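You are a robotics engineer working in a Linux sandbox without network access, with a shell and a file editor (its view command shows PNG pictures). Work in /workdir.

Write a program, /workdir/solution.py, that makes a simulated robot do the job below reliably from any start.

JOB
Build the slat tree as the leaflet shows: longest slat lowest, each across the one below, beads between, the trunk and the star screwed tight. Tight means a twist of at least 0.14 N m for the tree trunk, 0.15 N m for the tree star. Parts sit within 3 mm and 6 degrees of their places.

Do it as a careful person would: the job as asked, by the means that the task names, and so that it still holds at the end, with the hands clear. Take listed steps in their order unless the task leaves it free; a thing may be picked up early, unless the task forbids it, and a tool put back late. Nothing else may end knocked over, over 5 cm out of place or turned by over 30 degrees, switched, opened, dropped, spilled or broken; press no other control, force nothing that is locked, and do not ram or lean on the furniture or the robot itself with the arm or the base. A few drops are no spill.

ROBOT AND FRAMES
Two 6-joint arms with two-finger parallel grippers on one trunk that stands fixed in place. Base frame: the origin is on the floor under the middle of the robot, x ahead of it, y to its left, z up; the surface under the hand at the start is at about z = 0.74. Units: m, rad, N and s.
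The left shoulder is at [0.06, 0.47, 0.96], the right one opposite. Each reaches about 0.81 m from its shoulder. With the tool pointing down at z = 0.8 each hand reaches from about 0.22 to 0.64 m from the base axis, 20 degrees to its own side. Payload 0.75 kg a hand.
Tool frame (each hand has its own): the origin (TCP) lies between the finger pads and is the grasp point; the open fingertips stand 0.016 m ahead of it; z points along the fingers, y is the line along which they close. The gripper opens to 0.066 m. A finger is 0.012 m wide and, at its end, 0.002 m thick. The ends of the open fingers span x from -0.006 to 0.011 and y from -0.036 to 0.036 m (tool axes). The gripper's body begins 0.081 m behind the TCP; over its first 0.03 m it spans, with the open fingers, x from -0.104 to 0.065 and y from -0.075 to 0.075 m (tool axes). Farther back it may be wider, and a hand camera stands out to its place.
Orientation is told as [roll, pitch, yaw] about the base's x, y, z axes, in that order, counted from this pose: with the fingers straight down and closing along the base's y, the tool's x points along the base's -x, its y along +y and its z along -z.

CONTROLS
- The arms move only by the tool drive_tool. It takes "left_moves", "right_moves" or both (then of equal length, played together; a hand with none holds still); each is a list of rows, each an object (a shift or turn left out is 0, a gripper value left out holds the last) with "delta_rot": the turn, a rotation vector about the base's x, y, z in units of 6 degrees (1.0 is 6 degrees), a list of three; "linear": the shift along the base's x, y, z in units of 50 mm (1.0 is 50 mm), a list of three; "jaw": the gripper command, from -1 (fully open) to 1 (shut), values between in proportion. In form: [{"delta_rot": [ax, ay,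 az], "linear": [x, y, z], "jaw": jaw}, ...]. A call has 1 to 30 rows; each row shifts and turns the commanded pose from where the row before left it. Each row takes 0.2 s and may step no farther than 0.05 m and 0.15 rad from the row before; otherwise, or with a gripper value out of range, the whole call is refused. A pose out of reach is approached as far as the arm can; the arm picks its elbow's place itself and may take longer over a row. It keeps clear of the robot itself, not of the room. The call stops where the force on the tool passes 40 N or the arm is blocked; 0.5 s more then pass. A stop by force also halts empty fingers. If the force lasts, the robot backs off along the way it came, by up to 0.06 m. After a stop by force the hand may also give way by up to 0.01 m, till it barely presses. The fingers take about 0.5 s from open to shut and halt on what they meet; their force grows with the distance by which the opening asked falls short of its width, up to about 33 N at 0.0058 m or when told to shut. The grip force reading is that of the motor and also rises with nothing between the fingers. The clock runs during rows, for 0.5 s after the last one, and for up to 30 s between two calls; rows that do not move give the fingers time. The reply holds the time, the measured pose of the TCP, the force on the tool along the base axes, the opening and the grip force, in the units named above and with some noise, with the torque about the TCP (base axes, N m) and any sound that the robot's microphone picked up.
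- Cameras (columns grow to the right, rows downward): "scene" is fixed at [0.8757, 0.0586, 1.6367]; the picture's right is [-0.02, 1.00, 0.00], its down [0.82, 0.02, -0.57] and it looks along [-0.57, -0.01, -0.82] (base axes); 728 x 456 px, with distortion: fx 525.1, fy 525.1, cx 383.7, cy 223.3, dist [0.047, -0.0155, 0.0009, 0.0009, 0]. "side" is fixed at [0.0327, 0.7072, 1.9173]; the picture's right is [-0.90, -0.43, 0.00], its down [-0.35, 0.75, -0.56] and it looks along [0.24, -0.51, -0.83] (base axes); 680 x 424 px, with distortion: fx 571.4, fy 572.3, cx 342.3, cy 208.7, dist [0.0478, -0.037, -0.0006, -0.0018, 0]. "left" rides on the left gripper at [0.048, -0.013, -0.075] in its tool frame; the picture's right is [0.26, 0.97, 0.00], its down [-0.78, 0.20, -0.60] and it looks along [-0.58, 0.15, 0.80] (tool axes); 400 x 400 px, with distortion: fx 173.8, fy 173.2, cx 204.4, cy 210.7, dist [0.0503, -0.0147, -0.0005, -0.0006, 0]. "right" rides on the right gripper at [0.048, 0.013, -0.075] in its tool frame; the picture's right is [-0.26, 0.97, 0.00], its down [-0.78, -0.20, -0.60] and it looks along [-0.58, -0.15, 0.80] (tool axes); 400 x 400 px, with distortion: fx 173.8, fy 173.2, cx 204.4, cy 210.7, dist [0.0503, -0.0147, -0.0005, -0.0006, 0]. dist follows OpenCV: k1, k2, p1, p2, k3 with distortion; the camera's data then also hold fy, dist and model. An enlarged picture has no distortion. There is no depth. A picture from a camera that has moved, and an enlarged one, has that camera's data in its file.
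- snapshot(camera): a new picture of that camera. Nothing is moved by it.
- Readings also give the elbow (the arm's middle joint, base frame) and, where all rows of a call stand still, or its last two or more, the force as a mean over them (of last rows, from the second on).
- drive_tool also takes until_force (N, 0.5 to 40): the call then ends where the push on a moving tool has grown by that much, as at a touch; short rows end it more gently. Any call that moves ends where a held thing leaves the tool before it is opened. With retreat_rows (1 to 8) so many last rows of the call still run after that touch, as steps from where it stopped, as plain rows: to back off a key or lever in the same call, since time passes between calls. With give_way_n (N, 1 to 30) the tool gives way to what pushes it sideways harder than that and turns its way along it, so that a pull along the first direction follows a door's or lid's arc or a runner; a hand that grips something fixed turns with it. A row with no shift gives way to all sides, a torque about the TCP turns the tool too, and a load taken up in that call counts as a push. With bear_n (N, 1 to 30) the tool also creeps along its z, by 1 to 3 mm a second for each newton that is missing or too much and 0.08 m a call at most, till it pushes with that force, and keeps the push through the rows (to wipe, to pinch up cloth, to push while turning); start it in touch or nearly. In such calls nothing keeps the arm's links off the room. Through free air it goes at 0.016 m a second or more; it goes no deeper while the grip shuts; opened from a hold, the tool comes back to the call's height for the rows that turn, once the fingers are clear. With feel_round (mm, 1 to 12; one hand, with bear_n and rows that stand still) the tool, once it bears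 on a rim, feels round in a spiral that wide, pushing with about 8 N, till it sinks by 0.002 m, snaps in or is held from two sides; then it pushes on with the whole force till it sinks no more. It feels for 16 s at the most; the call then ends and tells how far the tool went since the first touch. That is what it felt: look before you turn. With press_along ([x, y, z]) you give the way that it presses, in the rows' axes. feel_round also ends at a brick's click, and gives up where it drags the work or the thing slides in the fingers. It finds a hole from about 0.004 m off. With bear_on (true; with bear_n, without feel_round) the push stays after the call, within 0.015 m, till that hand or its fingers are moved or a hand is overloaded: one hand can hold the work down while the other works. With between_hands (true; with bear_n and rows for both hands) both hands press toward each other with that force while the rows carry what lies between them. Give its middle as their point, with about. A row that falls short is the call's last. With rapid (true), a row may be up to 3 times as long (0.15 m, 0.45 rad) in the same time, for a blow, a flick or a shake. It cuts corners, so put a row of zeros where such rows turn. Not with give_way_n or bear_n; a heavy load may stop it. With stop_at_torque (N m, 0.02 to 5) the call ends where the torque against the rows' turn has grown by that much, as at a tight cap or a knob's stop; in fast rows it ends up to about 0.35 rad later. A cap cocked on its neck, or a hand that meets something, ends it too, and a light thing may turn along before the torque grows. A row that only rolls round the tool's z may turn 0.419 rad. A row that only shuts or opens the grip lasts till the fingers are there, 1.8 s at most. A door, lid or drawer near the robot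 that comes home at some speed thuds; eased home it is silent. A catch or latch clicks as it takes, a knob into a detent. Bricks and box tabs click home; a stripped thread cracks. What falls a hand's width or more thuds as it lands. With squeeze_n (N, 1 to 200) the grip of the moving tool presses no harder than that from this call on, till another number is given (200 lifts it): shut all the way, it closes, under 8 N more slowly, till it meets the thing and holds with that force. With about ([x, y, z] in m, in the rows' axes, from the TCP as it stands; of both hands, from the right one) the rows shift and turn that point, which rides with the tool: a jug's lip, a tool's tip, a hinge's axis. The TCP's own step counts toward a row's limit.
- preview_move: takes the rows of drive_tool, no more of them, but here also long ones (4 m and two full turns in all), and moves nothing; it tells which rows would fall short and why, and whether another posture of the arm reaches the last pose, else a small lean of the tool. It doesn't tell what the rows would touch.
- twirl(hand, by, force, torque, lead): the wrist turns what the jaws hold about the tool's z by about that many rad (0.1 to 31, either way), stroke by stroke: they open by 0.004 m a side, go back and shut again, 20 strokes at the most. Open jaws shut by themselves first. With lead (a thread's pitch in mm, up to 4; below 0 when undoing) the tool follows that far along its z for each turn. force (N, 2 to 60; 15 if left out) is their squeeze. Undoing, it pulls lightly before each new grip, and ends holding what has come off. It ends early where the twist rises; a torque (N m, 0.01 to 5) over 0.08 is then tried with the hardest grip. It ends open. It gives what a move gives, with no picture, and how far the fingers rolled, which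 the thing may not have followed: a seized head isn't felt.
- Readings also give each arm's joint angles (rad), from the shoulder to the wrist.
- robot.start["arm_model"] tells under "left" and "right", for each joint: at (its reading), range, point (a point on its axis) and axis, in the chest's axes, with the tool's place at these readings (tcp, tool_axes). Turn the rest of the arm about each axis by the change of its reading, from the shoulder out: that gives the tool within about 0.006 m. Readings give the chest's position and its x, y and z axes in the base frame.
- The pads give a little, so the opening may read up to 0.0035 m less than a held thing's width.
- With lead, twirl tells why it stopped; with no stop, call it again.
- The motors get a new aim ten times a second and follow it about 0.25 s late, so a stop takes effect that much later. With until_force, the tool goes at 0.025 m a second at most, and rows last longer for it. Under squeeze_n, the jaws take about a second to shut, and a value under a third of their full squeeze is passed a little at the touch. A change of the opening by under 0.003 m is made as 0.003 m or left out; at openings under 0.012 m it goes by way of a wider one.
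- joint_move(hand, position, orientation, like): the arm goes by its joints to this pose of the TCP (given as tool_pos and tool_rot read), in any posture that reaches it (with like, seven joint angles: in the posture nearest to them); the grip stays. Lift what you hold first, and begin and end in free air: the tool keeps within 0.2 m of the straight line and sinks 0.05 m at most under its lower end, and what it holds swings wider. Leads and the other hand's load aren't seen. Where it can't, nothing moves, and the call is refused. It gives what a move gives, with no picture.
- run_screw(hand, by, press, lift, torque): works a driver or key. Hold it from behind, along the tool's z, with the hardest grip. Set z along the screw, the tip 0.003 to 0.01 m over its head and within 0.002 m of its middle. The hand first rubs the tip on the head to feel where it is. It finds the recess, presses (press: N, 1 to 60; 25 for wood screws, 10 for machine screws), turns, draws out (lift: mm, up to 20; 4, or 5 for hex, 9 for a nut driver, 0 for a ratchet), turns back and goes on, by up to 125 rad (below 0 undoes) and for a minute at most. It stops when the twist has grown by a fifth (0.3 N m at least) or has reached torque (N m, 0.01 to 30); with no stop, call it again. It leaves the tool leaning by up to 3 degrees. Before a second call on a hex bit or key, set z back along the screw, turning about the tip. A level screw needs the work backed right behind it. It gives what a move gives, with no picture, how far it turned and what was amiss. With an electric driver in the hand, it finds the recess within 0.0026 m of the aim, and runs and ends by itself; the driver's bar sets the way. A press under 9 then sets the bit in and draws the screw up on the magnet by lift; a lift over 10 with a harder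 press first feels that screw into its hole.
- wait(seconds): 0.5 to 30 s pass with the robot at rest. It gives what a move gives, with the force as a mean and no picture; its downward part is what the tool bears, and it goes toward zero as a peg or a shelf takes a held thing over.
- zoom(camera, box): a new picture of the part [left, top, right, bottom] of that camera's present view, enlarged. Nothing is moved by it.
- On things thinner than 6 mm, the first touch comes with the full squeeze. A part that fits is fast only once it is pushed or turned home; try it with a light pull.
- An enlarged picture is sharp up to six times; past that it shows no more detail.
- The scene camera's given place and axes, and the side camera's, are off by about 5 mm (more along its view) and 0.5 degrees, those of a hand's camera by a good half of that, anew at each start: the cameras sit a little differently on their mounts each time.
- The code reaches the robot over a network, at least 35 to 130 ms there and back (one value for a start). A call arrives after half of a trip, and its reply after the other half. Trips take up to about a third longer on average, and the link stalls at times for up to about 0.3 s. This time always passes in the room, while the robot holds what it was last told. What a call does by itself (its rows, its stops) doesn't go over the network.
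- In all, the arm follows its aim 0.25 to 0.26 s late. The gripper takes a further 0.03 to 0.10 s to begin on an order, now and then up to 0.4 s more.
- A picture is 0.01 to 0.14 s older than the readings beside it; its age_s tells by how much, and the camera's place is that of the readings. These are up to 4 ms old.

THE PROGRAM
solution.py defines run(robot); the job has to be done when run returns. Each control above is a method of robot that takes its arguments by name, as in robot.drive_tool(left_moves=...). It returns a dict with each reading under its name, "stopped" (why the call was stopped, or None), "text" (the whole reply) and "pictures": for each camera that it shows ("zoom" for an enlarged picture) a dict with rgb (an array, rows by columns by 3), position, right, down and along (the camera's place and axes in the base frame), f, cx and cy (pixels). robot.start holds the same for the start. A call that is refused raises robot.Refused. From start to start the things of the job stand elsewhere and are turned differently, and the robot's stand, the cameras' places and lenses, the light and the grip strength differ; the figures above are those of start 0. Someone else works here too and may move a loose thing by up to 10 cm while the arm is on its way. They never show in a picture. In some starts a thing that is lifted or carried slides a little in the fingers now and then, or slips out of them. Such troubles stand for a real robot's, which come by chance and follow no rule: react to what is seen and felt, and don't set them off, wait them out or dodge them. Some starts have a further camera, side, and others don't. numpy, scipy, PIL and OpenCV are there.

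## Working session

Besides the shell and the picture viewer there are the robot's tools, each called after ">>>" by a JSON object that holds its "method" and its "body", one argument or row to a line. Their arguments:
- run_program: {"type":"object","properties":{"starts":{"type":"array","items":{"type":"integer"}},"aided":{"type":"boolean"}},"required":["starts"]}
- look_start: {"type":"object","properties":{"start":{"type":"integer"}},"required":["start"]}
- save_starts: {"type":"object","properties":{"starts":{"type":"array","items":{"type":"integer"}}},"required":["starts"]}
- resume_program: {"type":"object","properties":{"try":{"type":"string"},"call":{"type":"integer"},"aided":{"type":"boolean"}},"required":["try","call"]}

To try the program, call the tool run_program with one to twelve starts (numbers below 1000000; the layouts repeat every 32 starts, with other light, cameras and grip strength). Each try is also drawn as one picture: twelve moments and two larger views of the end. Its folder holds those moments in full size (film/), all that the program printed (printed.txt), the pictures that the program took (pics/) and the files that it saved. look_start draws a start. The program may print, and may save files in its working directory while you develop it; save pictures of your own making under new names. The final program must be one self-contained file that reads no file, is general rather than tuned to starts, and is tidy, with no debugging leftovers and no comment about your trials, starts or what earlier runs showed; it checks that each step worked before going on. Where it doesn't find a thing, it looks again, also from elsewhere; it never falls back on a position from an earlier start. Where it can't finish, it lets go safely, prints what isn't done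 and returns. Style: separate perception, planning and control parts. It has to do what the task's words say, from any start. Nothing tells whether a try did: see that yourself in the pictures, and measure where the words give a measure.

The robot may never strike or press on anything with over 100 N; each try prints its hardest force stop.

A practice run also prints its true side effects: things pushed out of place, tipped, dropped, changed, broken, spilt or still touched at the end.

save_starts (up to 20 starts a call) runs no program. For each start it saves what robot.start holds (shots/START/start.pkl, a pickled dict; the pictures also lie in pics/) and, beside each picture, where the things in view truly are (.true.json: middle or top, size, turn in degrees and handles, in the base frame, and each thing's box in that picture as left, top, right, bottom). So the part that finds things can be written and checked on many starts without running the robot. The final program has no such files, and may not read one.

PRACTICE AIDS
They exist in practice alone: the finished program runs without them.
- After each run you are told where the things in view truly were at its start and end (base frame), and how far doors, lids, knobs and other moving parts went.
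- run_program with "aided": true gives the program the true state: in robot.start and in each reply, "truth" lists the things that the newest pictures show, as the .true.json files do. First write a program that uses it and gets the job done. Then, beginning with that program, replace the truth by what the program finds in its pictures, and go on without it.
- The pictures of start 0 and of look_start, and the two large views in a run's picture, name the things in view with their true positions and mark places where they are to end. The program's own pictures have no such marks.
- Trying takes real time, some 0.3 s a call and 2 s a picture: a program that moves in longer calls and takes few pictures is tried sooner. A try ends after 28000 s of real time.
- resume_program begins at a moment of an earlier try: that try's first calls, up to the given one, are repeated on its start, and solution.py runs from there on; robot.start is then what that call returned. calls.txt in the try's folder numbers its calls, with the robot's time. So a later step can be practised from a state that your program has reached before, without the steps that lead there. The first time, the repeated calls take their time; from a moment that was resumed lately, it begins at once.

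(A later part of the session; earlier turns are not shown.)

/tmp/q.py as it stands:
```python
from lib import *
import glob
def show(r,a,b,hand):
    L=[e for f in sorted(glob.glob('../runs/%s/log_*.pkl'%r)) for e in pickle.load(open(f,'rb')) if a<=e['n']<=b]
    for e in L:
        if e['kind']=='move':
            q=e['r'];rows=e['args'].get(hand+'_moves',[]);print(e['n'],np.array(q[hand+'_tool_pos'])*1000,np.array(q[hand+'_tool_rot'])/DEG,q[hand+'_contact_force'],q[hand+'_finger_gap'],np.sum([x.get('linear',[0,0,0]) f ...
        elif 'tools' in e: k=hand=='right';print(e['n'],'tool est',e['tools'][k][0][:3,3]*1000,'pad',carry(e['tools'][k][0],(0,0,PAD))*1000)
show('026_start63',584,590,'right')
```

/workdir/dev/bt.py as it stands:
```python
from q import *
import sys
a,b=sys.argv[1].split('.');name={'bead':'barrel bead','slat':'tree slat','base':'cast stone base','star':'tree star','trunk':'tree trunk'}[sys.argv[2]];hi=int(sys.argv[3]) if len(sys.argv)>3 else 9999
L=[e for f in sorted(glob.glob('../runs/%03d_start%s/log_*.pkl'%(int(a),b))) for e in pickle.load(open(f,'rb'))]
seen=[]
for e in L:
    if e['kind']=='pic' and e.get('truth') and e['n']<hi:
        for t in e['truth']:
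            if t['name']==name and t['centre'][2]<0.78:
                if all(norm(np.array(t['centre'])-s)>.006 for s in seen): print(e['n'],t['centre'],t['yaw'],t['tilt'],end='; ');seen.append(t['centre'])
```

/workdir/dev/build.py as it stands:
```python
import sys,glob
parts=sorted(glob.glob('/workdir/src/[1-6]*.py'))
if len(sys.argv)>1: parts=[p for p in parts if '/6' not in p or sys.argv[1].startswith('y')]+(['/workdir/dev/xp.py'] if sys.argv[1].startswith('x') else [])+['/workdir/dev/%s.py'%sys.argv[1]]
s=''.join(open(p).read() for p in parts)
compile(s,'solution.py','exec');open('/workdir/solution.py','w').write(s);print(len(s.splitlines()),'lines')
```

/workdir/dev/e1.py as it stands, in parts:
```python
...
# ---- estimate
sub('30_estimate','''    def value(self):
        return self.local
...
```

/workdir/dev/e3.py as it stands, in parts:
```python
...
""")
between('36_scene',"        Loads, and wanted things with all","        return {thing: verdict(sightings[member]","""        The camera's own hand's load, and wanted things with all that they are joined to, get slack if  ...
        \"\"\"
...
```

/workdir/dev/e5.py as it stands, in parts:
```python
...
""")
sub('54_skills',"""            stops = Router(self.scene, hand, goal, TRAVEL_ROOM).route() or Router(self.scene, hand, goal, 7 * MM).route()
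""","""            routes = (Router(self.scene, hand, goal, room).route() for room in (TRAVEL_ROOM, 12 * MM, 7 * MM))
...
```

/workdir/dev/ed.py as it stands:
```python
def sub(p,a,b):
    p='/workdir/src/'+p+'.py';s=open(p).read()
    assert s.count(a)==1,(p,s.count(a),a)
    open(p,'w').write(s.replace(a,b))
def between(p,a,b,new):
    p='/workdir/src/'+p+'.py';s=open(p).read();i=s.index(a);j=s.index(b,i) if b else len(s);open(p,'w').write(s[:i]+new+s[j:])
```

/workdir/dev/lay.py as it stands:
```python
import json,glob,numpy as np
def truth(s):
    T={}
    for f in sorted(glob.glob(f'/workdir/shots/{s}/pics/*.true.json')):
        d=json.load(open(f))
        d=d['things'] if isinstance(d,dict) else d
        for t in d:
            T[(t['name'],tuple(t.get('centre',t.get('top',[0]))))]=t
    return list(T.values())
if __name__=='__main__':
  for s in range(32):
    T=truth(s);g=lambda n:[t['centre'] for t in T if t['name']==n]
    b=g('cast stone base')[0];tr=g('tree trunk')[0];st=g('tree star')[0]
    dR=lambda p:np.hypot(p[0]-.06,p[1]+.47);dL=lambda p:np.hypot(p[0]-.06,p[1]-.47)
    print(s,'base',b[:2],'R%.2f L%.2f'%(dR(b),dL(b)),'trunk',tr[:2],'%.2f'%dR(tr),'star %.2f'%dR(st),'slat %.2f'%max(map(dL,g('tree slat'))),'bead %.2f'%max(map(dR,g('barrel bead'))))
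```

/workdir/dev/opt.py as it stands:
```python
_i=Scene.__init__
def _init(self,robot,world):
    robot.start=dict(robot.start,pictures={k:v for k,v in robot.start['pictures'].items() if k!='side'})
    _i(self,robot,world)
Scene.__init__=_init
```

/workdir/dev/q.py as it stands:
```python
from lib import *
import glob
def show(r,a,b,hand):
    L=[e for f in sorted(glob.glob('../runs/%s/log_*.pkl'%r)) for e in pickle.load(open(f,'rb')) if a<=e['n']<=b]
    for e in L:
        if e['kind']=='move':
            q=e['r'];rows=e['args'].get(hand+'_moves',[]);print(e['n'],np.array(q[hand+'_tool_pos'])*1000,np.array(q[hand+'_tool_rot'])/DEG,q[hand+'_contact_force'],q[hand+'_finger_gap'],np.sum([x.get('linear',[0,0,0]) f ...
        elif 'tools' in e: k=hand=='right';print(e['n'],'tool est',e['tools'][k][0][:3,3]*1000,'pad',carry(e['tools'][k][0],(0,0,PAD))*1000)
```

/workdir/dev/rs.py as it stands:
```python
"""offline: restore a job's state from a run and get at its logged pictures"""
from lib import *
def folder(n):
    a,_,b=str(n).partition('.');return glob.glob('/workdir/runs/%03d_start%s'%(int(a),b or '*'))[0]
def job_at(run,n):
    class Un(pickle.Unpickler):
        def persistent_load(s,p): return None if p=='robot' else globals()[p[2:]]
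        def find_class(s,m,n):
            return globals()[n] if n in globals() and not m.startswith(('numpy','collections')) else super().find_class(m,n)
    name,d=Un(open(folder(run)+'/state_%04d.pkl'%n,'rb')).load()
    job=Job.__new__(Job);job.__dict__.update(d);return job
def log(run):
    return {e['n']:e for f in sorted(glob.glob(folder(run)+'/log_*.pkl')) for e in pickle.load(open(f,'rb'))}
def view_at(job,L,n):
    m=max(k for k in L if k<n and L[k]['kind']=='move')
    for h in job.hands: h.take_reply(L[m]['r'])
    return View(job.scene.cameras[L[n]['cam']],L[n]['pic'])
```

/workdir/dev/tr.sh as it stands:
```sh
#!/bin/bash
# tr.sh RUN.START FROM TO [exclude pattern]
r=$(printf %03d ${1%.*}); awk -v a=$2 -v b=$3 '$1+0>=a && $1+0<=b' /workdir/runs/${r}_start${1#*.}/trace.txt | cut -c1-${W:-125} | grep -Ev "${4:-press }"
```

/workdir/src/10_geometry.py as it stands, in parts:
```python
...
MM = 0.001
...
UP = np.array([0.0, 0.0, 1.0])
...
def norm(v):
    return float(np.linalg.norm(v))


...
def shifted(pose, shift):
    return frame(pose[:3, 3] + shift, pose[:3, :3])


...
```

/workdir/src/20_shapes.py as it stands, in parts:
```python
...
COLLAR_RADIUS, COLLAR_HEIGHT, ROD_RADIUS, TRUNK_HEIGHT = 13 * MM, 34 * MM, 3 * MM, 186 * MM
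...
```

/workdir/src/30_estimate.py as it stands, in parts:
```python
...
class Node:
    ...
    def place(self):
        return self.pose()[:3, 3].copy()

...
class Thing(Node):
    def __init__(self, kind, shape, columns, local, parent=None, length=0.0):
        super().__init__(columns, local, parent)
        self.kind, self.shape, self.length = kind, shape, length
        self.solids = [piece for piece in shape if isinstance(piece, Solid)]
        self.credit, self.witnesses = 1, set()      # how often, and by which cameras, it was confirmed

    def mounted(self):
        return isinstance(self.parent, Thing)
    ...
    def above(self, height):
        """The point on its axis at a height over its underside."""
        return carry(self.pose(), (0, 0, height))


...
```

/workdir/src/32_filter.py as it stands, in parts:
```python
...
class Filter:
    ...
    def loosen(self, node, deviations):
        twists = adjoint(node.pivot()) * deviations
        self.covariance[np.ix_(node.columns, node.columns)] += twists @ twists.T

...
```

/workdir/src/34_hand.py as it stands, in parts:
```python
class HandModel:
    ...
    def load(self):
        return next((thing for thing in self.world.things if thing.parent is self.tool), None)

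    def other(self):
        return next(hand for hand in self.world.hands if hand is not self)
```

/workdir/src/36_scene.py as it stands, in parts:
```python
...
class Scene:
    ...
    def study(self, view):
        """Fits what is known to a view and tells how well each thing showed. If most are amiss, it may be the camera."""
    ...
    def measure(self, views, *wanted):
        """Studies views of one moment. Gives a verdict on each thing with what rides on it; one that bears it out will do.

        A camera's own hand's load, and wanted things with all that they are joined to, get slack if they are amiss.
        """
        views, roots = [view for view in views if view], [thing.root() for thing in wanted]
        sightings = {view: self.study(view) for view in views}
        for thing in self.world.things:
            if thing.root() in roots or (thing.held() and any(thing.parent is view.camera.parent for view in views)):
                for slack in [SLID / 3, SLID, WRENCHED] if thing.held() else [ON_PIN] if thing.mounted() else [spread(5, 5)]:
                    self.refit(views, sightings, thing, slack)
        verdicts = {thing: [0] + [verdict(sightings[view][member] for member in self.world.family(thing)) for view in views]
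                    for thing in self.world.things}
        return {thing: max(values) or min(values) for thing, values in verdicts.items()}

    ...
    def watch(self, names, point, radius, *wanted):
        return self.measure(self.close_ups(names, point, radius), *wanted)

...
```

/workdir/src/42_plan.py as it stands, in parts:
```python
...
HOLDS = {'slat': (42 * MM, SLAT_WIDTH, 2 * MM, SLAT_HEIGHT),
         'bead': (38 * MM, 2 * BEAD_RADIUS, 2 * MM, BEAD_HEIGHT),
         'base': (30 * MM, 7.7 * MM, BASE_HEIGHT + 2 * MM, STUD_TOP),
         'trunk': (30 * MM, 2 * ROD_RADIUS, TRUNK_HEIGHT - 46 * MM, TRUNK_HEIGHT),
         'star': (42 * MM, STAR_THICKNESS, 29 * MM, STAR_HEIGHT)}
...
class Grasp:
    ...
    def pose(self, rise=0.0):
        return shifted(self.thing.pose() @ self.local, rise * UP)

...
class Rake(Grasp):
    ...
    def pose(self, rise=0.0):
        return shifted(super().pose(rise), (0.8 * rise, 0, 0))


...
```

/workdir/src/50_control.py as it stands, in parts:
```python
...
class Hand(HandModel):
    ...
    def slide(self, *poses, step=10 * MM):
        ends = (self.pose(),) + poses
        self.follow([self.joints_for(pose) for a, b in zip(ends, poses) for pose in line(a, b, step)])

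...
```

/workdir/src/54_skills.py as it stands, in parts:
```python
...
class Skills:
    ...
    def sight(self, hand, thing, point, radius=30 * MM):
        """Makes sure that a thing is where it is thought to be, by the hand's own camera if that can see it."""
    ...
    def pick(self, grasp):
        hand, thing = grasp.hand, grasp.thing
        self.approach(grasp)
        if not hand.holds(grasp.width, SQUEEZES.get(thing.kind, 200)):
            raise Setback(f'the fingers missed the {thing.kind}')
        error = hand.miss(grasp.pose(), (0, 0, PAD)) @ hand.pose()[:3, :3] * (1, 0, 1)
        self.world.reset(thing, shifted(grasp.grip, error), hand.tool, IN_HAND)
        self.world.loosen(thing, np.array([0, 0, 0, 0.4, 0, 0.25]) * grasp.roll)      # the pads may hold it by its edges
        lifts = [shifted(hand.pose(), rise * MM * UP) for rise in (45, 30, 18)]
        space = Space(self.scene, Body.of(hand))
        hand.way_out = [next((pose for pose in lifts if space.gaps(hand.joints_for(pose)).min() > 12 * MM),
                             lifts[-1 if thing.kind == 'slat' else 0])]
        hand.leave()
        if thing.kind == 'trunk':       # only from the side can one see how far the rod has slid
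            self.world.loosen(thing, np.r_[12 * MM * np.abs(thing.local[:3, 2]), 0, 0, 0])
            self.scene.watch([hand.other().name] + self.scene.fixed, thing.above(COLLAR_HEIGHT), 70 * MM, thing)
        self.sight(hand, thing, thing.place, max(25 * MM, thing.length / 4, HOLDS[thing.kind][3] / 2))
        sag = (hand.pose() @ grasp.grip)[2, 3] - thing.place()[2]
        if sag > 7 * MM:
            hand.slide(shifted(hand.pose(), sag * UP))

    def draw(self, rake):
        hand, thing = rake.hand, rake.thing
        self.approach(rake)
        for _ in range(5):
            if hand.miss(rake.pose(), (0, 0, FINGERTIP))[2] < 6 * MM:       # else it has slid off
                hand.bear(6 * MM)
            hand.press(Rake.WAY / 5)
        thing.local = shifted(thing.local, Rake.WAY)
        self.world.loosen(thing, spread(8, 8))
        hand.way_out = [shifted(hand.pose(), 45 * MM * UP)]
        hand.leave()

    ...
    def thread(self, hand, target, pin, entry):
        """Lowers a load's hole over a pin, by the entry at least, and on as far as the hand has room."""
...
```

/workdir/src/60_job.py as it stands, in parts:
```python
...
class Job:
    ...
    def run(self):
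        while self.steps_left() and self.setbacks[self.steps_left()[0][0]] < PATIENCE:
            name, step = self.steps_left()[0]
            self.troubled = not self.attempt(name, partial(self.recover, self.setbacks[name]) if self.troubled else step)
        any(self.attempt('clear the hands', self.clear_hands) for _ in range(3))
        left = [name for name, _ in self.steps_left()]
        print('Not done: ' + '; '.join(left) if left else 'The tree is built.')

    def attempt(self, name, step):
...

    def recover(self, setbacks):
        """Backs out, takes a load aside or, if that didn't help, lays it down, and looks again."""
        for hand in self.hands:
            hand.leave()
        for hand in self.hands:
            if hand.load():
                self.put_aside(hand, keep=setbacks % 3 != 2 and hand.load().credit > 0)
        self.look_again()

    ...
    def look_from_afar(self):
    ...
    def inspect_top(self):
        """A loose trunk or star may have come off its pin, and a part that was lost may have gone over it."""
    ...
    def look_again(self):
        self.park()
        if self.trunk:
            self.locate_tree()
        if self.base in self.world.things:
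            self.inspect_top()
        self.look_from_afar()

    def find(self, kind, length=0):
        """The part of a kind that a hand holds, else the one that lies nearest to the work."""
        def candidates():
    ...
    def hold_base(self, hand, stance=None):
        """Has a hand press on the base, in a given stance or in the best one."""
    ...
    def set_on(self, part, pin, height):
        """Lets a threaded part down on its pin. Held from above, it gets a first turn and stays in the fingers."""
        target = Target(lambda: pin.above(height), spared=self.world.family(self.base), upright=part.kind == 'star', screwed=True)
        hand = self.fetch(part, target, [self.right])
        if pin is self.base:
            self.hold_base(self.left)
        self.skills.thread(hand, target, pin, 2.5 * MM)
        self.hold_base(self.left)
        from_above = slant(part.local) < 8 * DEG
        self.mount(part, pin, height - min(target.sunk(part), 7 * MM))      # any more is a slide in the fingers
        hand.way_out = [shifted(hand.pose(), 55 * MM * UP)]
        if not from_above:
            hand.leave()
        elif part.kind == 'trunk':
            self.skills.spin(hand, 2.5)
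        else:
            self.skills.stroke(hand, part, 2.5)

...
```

```bash
cd /workdir; rm -rf runs/032_*/pics; for r in 123 127 129; do grep "SETBACK" runs/032_start$r/trace.txt | sed "s/^/$r /" | cut -c1-110; done; n=$(grep "SETBACK" runs/032_start127/trace.txt | awk '{print $1}'); W=130 dev/tr.sh 32.127 $((n-4)) $n;  n=$(grep "SETBACK" runs/032_start129/trace.txt | awk '{print $1}'); W=130 dev/tr.sh 32.129 $((n-8)) $n; cd dev; python bt.py 32.129 star; echo;  python bt.py 32.123 slat | tr ';' '\n' | tail -4
```

```text
123  475   805    SETBACK the slat is not where it was
127  764  1214   SETBACK not all slats are to be seen in their places
129  768  1199    SETBACK the star is not where it was
 761  1214   . riz 0.1mm 0.0deg SL4 sl9 sl8 tr9 be9 0.3s
 761  1214     again ri SL5(6)
 762  1214   . le 0.5mm 0.1deg ho9 sl9 sl9 sl9 sl5? st8 tr9 0.4s
 762  1214  check_slats
 764  1214   . riz 0.3mm 0.1deg SL3 SL5 sl9 sl9 sl9 sl9 be9 TR5 ba9 be9 0.9s
 764  1214   . scz 0.1mm 0.0deg ho9 sl9 sl9 sl9 sl8 TR4 ba9 0.4s
 764  1214     again ri SL4(-5)
 764  1214     again ri SL5(2)
 764  1214     again ri TR5(4) SL3(-7) SL5(4) sl9(95) sl9(63) sl9(58) sl9(65) be9(11) be9(17)
 764  1214     again sc tr4(-1) sl9(48) sl9(34) sl9(89) sl8(57)
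 764  1214     REFIT trunk 0.2mm 0.1deg
 764  1214   . riz 0.1mm 0.0deg SL3 SL5 sl9 sl9 sl9 sl9 be7 TR5 ba9 be9 0.8s
 764  1214   . scz 0.1mm 0.0deg ho9 sl9 sl9 sl9 sl8 tr4? ba9 0.4s
 764  1214     again ri SL3(-7)
 764  1214     again ri SL5(2)
 764  1214     again ri TR5(4) SL3(-7) SL5(2) sl9(95) sl9(66) sl9(60) sl9(65) be7(7) be9(17)
 764  1214     again sc tr4(-1) sl9(46) sl9(34) sl9(89) sl8(59)
 764  1214   measure_slats [-0.  -0.5 -1.1 -1.  -0.7]
 764  1214   SETBACK not all slats are to be seen in their places
 764  1214  recover 1
 764  1214   look_again
 762  1183   . lez 0.4mm 0.1deg ba8 sl9 sl9 sl9 sl9 tr9 0.2s
 762  1183   . riz 0.2mm 0.1deg ba9 sl9 sl9 sl9 sl9 sl9 sl8 be8 be3? be7 be8 tr7 0.5s
 762  1183   . scz 0.0mm 0.0deg ba9 sl9 sl9 sl9 sl9 sl9 sl9 TR5 0.5s
 762  1183     again sc TR5(1) sl9(115) sl9(118) sl9(105) sl9(13) sl9(60) sl9(18)
 762  1183     again le tr9(12) sl9(56) sl9(23) sl9(45) sl9(62)
 762  1183     again ri tr7(19) sl9(34) sl9(41) sl9(69) sl9(52) sl9(61) sl8(70) be8(7) be3(-3) be7(7) be7(4) be7(7)
 762  1183     REFIT trunk 0.1mm 0.0deg
 762  1183   measure_slats [-0.9  2.  -0.9  0.7 -0.2]
 762  1183  set_star
 764  1194   pick G(right star lean0 off0 c0.00)
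 767  1199    . ri 0.0mm 0.0deg HO0 ST0 0.2s
 767  1199      again ri ST0(-55)
 768  1199    . riz 0.0mm 0.0deg HO0 ST0 0.1s
 768  1199      again ri ST0(-126)
 768  1199    . ri 0.0mm 0.0deg HO0 ST0 0.2s
 768  1199    SETBACK the star is not where it was
 768  1199  recover 1
 768  1199   look_again

 3 [0.549, 0.335, 0.745] -80.0 0
 398 [0.63, 0.217, 0.769] -86.0 3
 474 [0.31, 0.361, 0.745] -93.0 0
 
```

```bash
cd /workdir/dev; cat > mv.py <<'EOF'
"""when did the holder, or things on the table, move"""
from rs import *
for r in sys.argv[1:]:
  for d in sorted(glob.glob('../runs/%03d_*'%int(r))):
    L=[e for f in sorted(glob.glob(d+'/log_*.pkl')) for e in pickle.load(open(f,'rb')) if e['kind']=='pic' and e.get('truth')]
    last=None;out=[]
    for e in L:
        for t in e['truth']:
            if t['name']=='trunk holder':
                c=np.array(t['centre'])
                if last is not None and norm(c-last[0])>.004: out.append('holder %d-%d %s %.0fmm %+.0f'%(last[1],e['n'],e['tag'],1000*norm(c-last[0]),t['yaw']-last[2]))
                last=c,e['n'],t['yaw']
    if out: print(d[-12:],*out,sep=' | ')
EOF
python mv.py 32 30 27
```

```text
032_start129 | holder 130-132 thread 67mm +20 | holder 680-688 pick 8mm +0
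030_start111 | holder 170-172 thread 57mm +21
```

```bash
cd /workdir/dev; cat > t.py <<'EOF'
from rs import *
L=log('32.129');last=None
for n,e in L.items():
    if 110<n<134 or 676<n<690:
        if e['kind']=='pic':
            print(n,e['tag'],[(t['name'][-6:],t['centre'],t['yaw']) for t in e['truth'] if t['name'] in('trunk holder','tree trunk')])
        else:
            h='left' if 'left_moves' in e['args'] else 'right'
            print(n,e['tag'],h,len(e['args'][h+'_moves']),e['r'][h+'_tool_pos'],e['r'][h+'_contact_force'])
EOF
python t.py | cut -c1-130; cd ..; W=130 dev/tr.sh 32.129 108 135
```

```text
111 pick right 6 [0.4988, -0.1622, 0.911] [1.6, 0.3, 3.2]
112 pick right 5 [0.4985, -0.1627, 0.9057] [1.4, 1.3, 4.5]
113 pick right 4 [0.499, -0.1615, 0.901] [1.0, 0.3, 3.9]
114 pick right 1 [0.4988, -0.1618, 0.9003] [0.1, 0.2, 4.7]
115 pick right 6 [0.4979, -0.1618, 0.9274] [0.9, 0.0, -5.8]
116 pick [(' trunk', [0.499, -0.162, 0.865], -176.0), ('holder', [0.504, -0.202, 0.748], -85.0)]
117 pick [(' trunk', [0.5, -0.162, 0.865], -176.0), ('holder', [0.504, -0.202, 0.748], -85.0)]
118 pick [(' trunk', [0.5, -0.162, 0.865], -177.0), ('holder', [0.504, -0.202, 0.748], -85.0)]
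119 pick [(' trunk', [0.5, -0.161, 0.866], -177.0), ('holder', [0.504, -0.202, 0.748], -85.0)]
120 hold_down left 1 [0.3051, 0.2147, 0.964] [-0.5, -0.1, -2.7]
121 hold_down left 23 [0.3076, 0.0695, 0.816] [2.0, -1.1, 1.1]
122 hold_down [(' trunk', [0.5, -0.161, 0.84], 173.0), ('holder', [0.504, -0.202, 0.748], -85.0)]
123 hold_down [(' trunk', [0.5, -0.161, 0.84], 173.0), ('holder', [0.504, -0.202, 0.748], -85.0)]
124 hold_down left 7 [0.3132, 0.0258, 0.8018] [-3.1, 4.7, 3.6]
125 hold_down left 7 [0.3168, 0.0195, 0.7928] [-3.1, 4.8, 4.5]
126 hold_down left 5 [0.3158, 0.0174, 0.7873] [-1.8, 3.7, 4.5]
127 hold_down left 8 [0.3185, 0.0149, 0.7871] [-1.8, 3.4, 12.7]
128 hold_down left 8 [0.3211, 0.0127, 0.787] [-2.1, 1.8, 19.6]
129 hold_down [(' trunk', [0.501, -0.16, 0.843], 173.0), ('holder', [0.504, -0.201, 0.748], -85.0)]
130 hold_down [(' trunk', [0.501, -0.16, 0.843], 173.0), ('holder', [0.504, -0.201, 0.748], -85.0)]
131 thread right 12 [0.3415, -0.0263, 0.9624] [4.2, 6.0, -1.5]
132 thread [(' trunk', [0.342, -0.028, 0.871], -167.0), ('holder', [0.465, -0.146, 0.748], -65.0)]
133 thread [(' trunk', [0.342, -0.028, 0.871], -167.0), ('holder', [0.465, -0.146, 0.748], -65.0)]
677 pick right 15 [0.4277, -0.1545, 0.8029] [-6.2, -6.4, 1.7]
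678 pick [(' trunk', [0.316, -0.032, 0.858], -163.0), ('holder', [0.465, -0.146, 0.748], -65.0)]
679 pick right 8 [0.4248, -0.158, 0.7771] [0.9, 1.5, 3.6]
680 pick [(' trunk', [0.316, -0.032, 0.858], -163.0), ('holder', [0.465, -0.146, 0.748], -65.0)]
681 pick right 6 [0.4236, -0.1592, 0.7662] [-2.3, -2.9, 2.3]
682 pick right 5 [0.4257, -0.1574, 0.7619] [-8.1, -6.4, 5.2]
683 pick right 4 [0.4266, -0.1565, 0.7618] [-10.1, -7.2, 11.1]
684 pick right 4 [0.4276, -0.1559, 0.7616] [-8.5, -6.9, 15.3]
685 pick right 4 [0.4291, -0.1548, 0.7611] [-5.1, -5.1, 18.3]
686 pick right 1 [0.4248, -0.1511, 0.7563] [-0.5, 0.0, 12.4]
687 pick right 7 [0.4229, -0.1565, 0.7935] [4.0, 3.9, -4.9]
688 pick [(' trunk', [0.316, -0.032, 0.858], -163.0), ('holder', [0.471, -0.141, 0.748], -65.0)]
689 pick [(' trunk', [0.316, -0.032, 0.858], -163.0), ('holder', [0.471, -0.141, 0.748], -65.0)]
 108   177    . riz 0.5mm 0.0deg ho9 tr8 0.1s
 110   180    . ri 0.3mm 0.1deg ho9 sl6 be9 st7 tr9 0.2s
 114   186    holds (True, 0.0045)
 117   188    . lez 0.6mm 0.2deg ho9 be9 st8 0.1s
 117   188    . scz 0.3mm 0.0deg ho8 be9 be9 st9 tr8 0.2s
 118   188    . ri 0.2mm 0.1deg ho9 sl9 be9 st7 tr9 0.1s
 119   188    . riz 0.2mm 0.0deg ho9 be9 st7 tr8 0.2s
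 119   188    = ('gap 4.5', 'in hand', '[-1.2 -0.5  0.2]', '[ 0.3 -0.5 -0.1]')
 119   188   hold_down left base -1.37 0.977
 122   196    . le 1.5mm 0.2deg ho9 ba9 sl9 be9 be9 0.1s
 123   196    . lez 0.4mm 0.1deg ba8 be9 be9 0.1s
 129   206    . le 0.1mm 0.2deg ho9 ba9 be9 0.1s
 130   206    . lez 0.4mm 0.1deg ba8 0.1s
 130   206   thread right base 0.0025
 132   209    . ri 0.4mm 0.1deg HO0 ba8 sl8 SL0 be9 TR5 0.4s
 132   209      again ri TR5(8)
 132   209      again ri TR5(25)
 132   209      again ri TR4(-19)
 133   209    . riz 0.5mm 0.1deg ba8 TR4 0.2s
 133   209      again ri TR5(22)
 133   209      again ri TR4(-28)
 133   209      again ri TR1(-115)
```

```bash
cd /workdir; cat > dev/e.py <<'EOF'
from ed import *
between('54_skills',"        if thing.kind == 'trunk':       # only from the side","    def draw(self, rake):",'''        self.check_load(hand)

    def check_load(self, hand):
        """Looks how a lifted part sits in the fingers, and lifts it by as much as it has slid down."""
        load = hand.load()
        height = load.place()[2]
        if load.kind == 'trunk':        # only from the side can one see how far the rod has slid
            self.world.loosen(load, np.r_[12 * MM * np.abs(load.local[:3, 2]), 0, 0, 0])
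            self.scene.watch([hand.other().name] + self.scene.fixed, load.above(COLLAR_HEIGHT), 70 * MM, load)
        self.sight(hand, load, load.place, max(25 * MM, load.length / 4, HOLDS[load.kind][3] / 2))
        if load.place()[2] < height - 7 * MM:
            hand.slide(shifted(hand.pose(), (height - load.place()[2] + 5 * MM) * UP))

''')
sub('60_job','''            self.hold_base(self.left)
        self.skills.thread(hand, target, pin, 2.5 * MM)
''','''            self.hold_base(self.left)
            self.skills.check_load(hand)
        self.skills.thread(hand, target, pin, 2.5 * MM)
''')
sub('30_estimate','''# how often, and by which cameras, it was confirmed
''','''# how often, and by which cameras, it was confirmed
        self.absences = 0                           # the views on end that showed nothing in its place
''')
sub('36_scene','''        sightings = {view: self.study(view) for view in views}
''','''        sightings = {view: self.study(view) for view in views}
        for thing, sighting in (item for view in views for item in sightings[view].items()):
            thing.absences = 0 if sighting.seen else thing.absences + (sighting.points >= 15 and sighting.share < 0.25)
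''')
sub('60_job','''            self.troubled = not self.attempt(name, partial(self.recover, self.setbacks[name]) if self.troubled else step)
''','''            if self.troubled or self.table_changed():
                step = partial(self.recover, self.setbacks[name])
            self.troubled = not self.attempt(name, step)
''')
sub('60_job','''    def recover(self, setbacks):
''','''    def table_changed(self):
        """Whether a thing on the table seems to be gone, and the hands are free to look into that."""
        return not any(hand.way_out for hand in self.hands) and any(thing.absences > 2 for thing in self.world.things if not thing.parent)

    def recover(self, setbacks):
''')
sub('60_job','''            self.inspect_top()
        self.look_from_afar()
''','''            self.inspect_top()
        self.look_from_afar()
        for thing in self.world.things:
            thing.absences = 0
''')
EOF
(cd dev && python e.py); : > dev/opt.py; python dev/build.py y1; cd dev; timeout 300 python fake.py 7 | cut -c1-300
```

```text
2843 lines
The tree is built.
7 9s baL15 (0.35,-0.05) trR35 hold[l -28 56] col[63 56 36] 190L25 beR0 165L43~ beR0 140L-25 beR0 115L35~ beR0 90L25 beR43 65L43 stR0 hold[l -20 56]
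```

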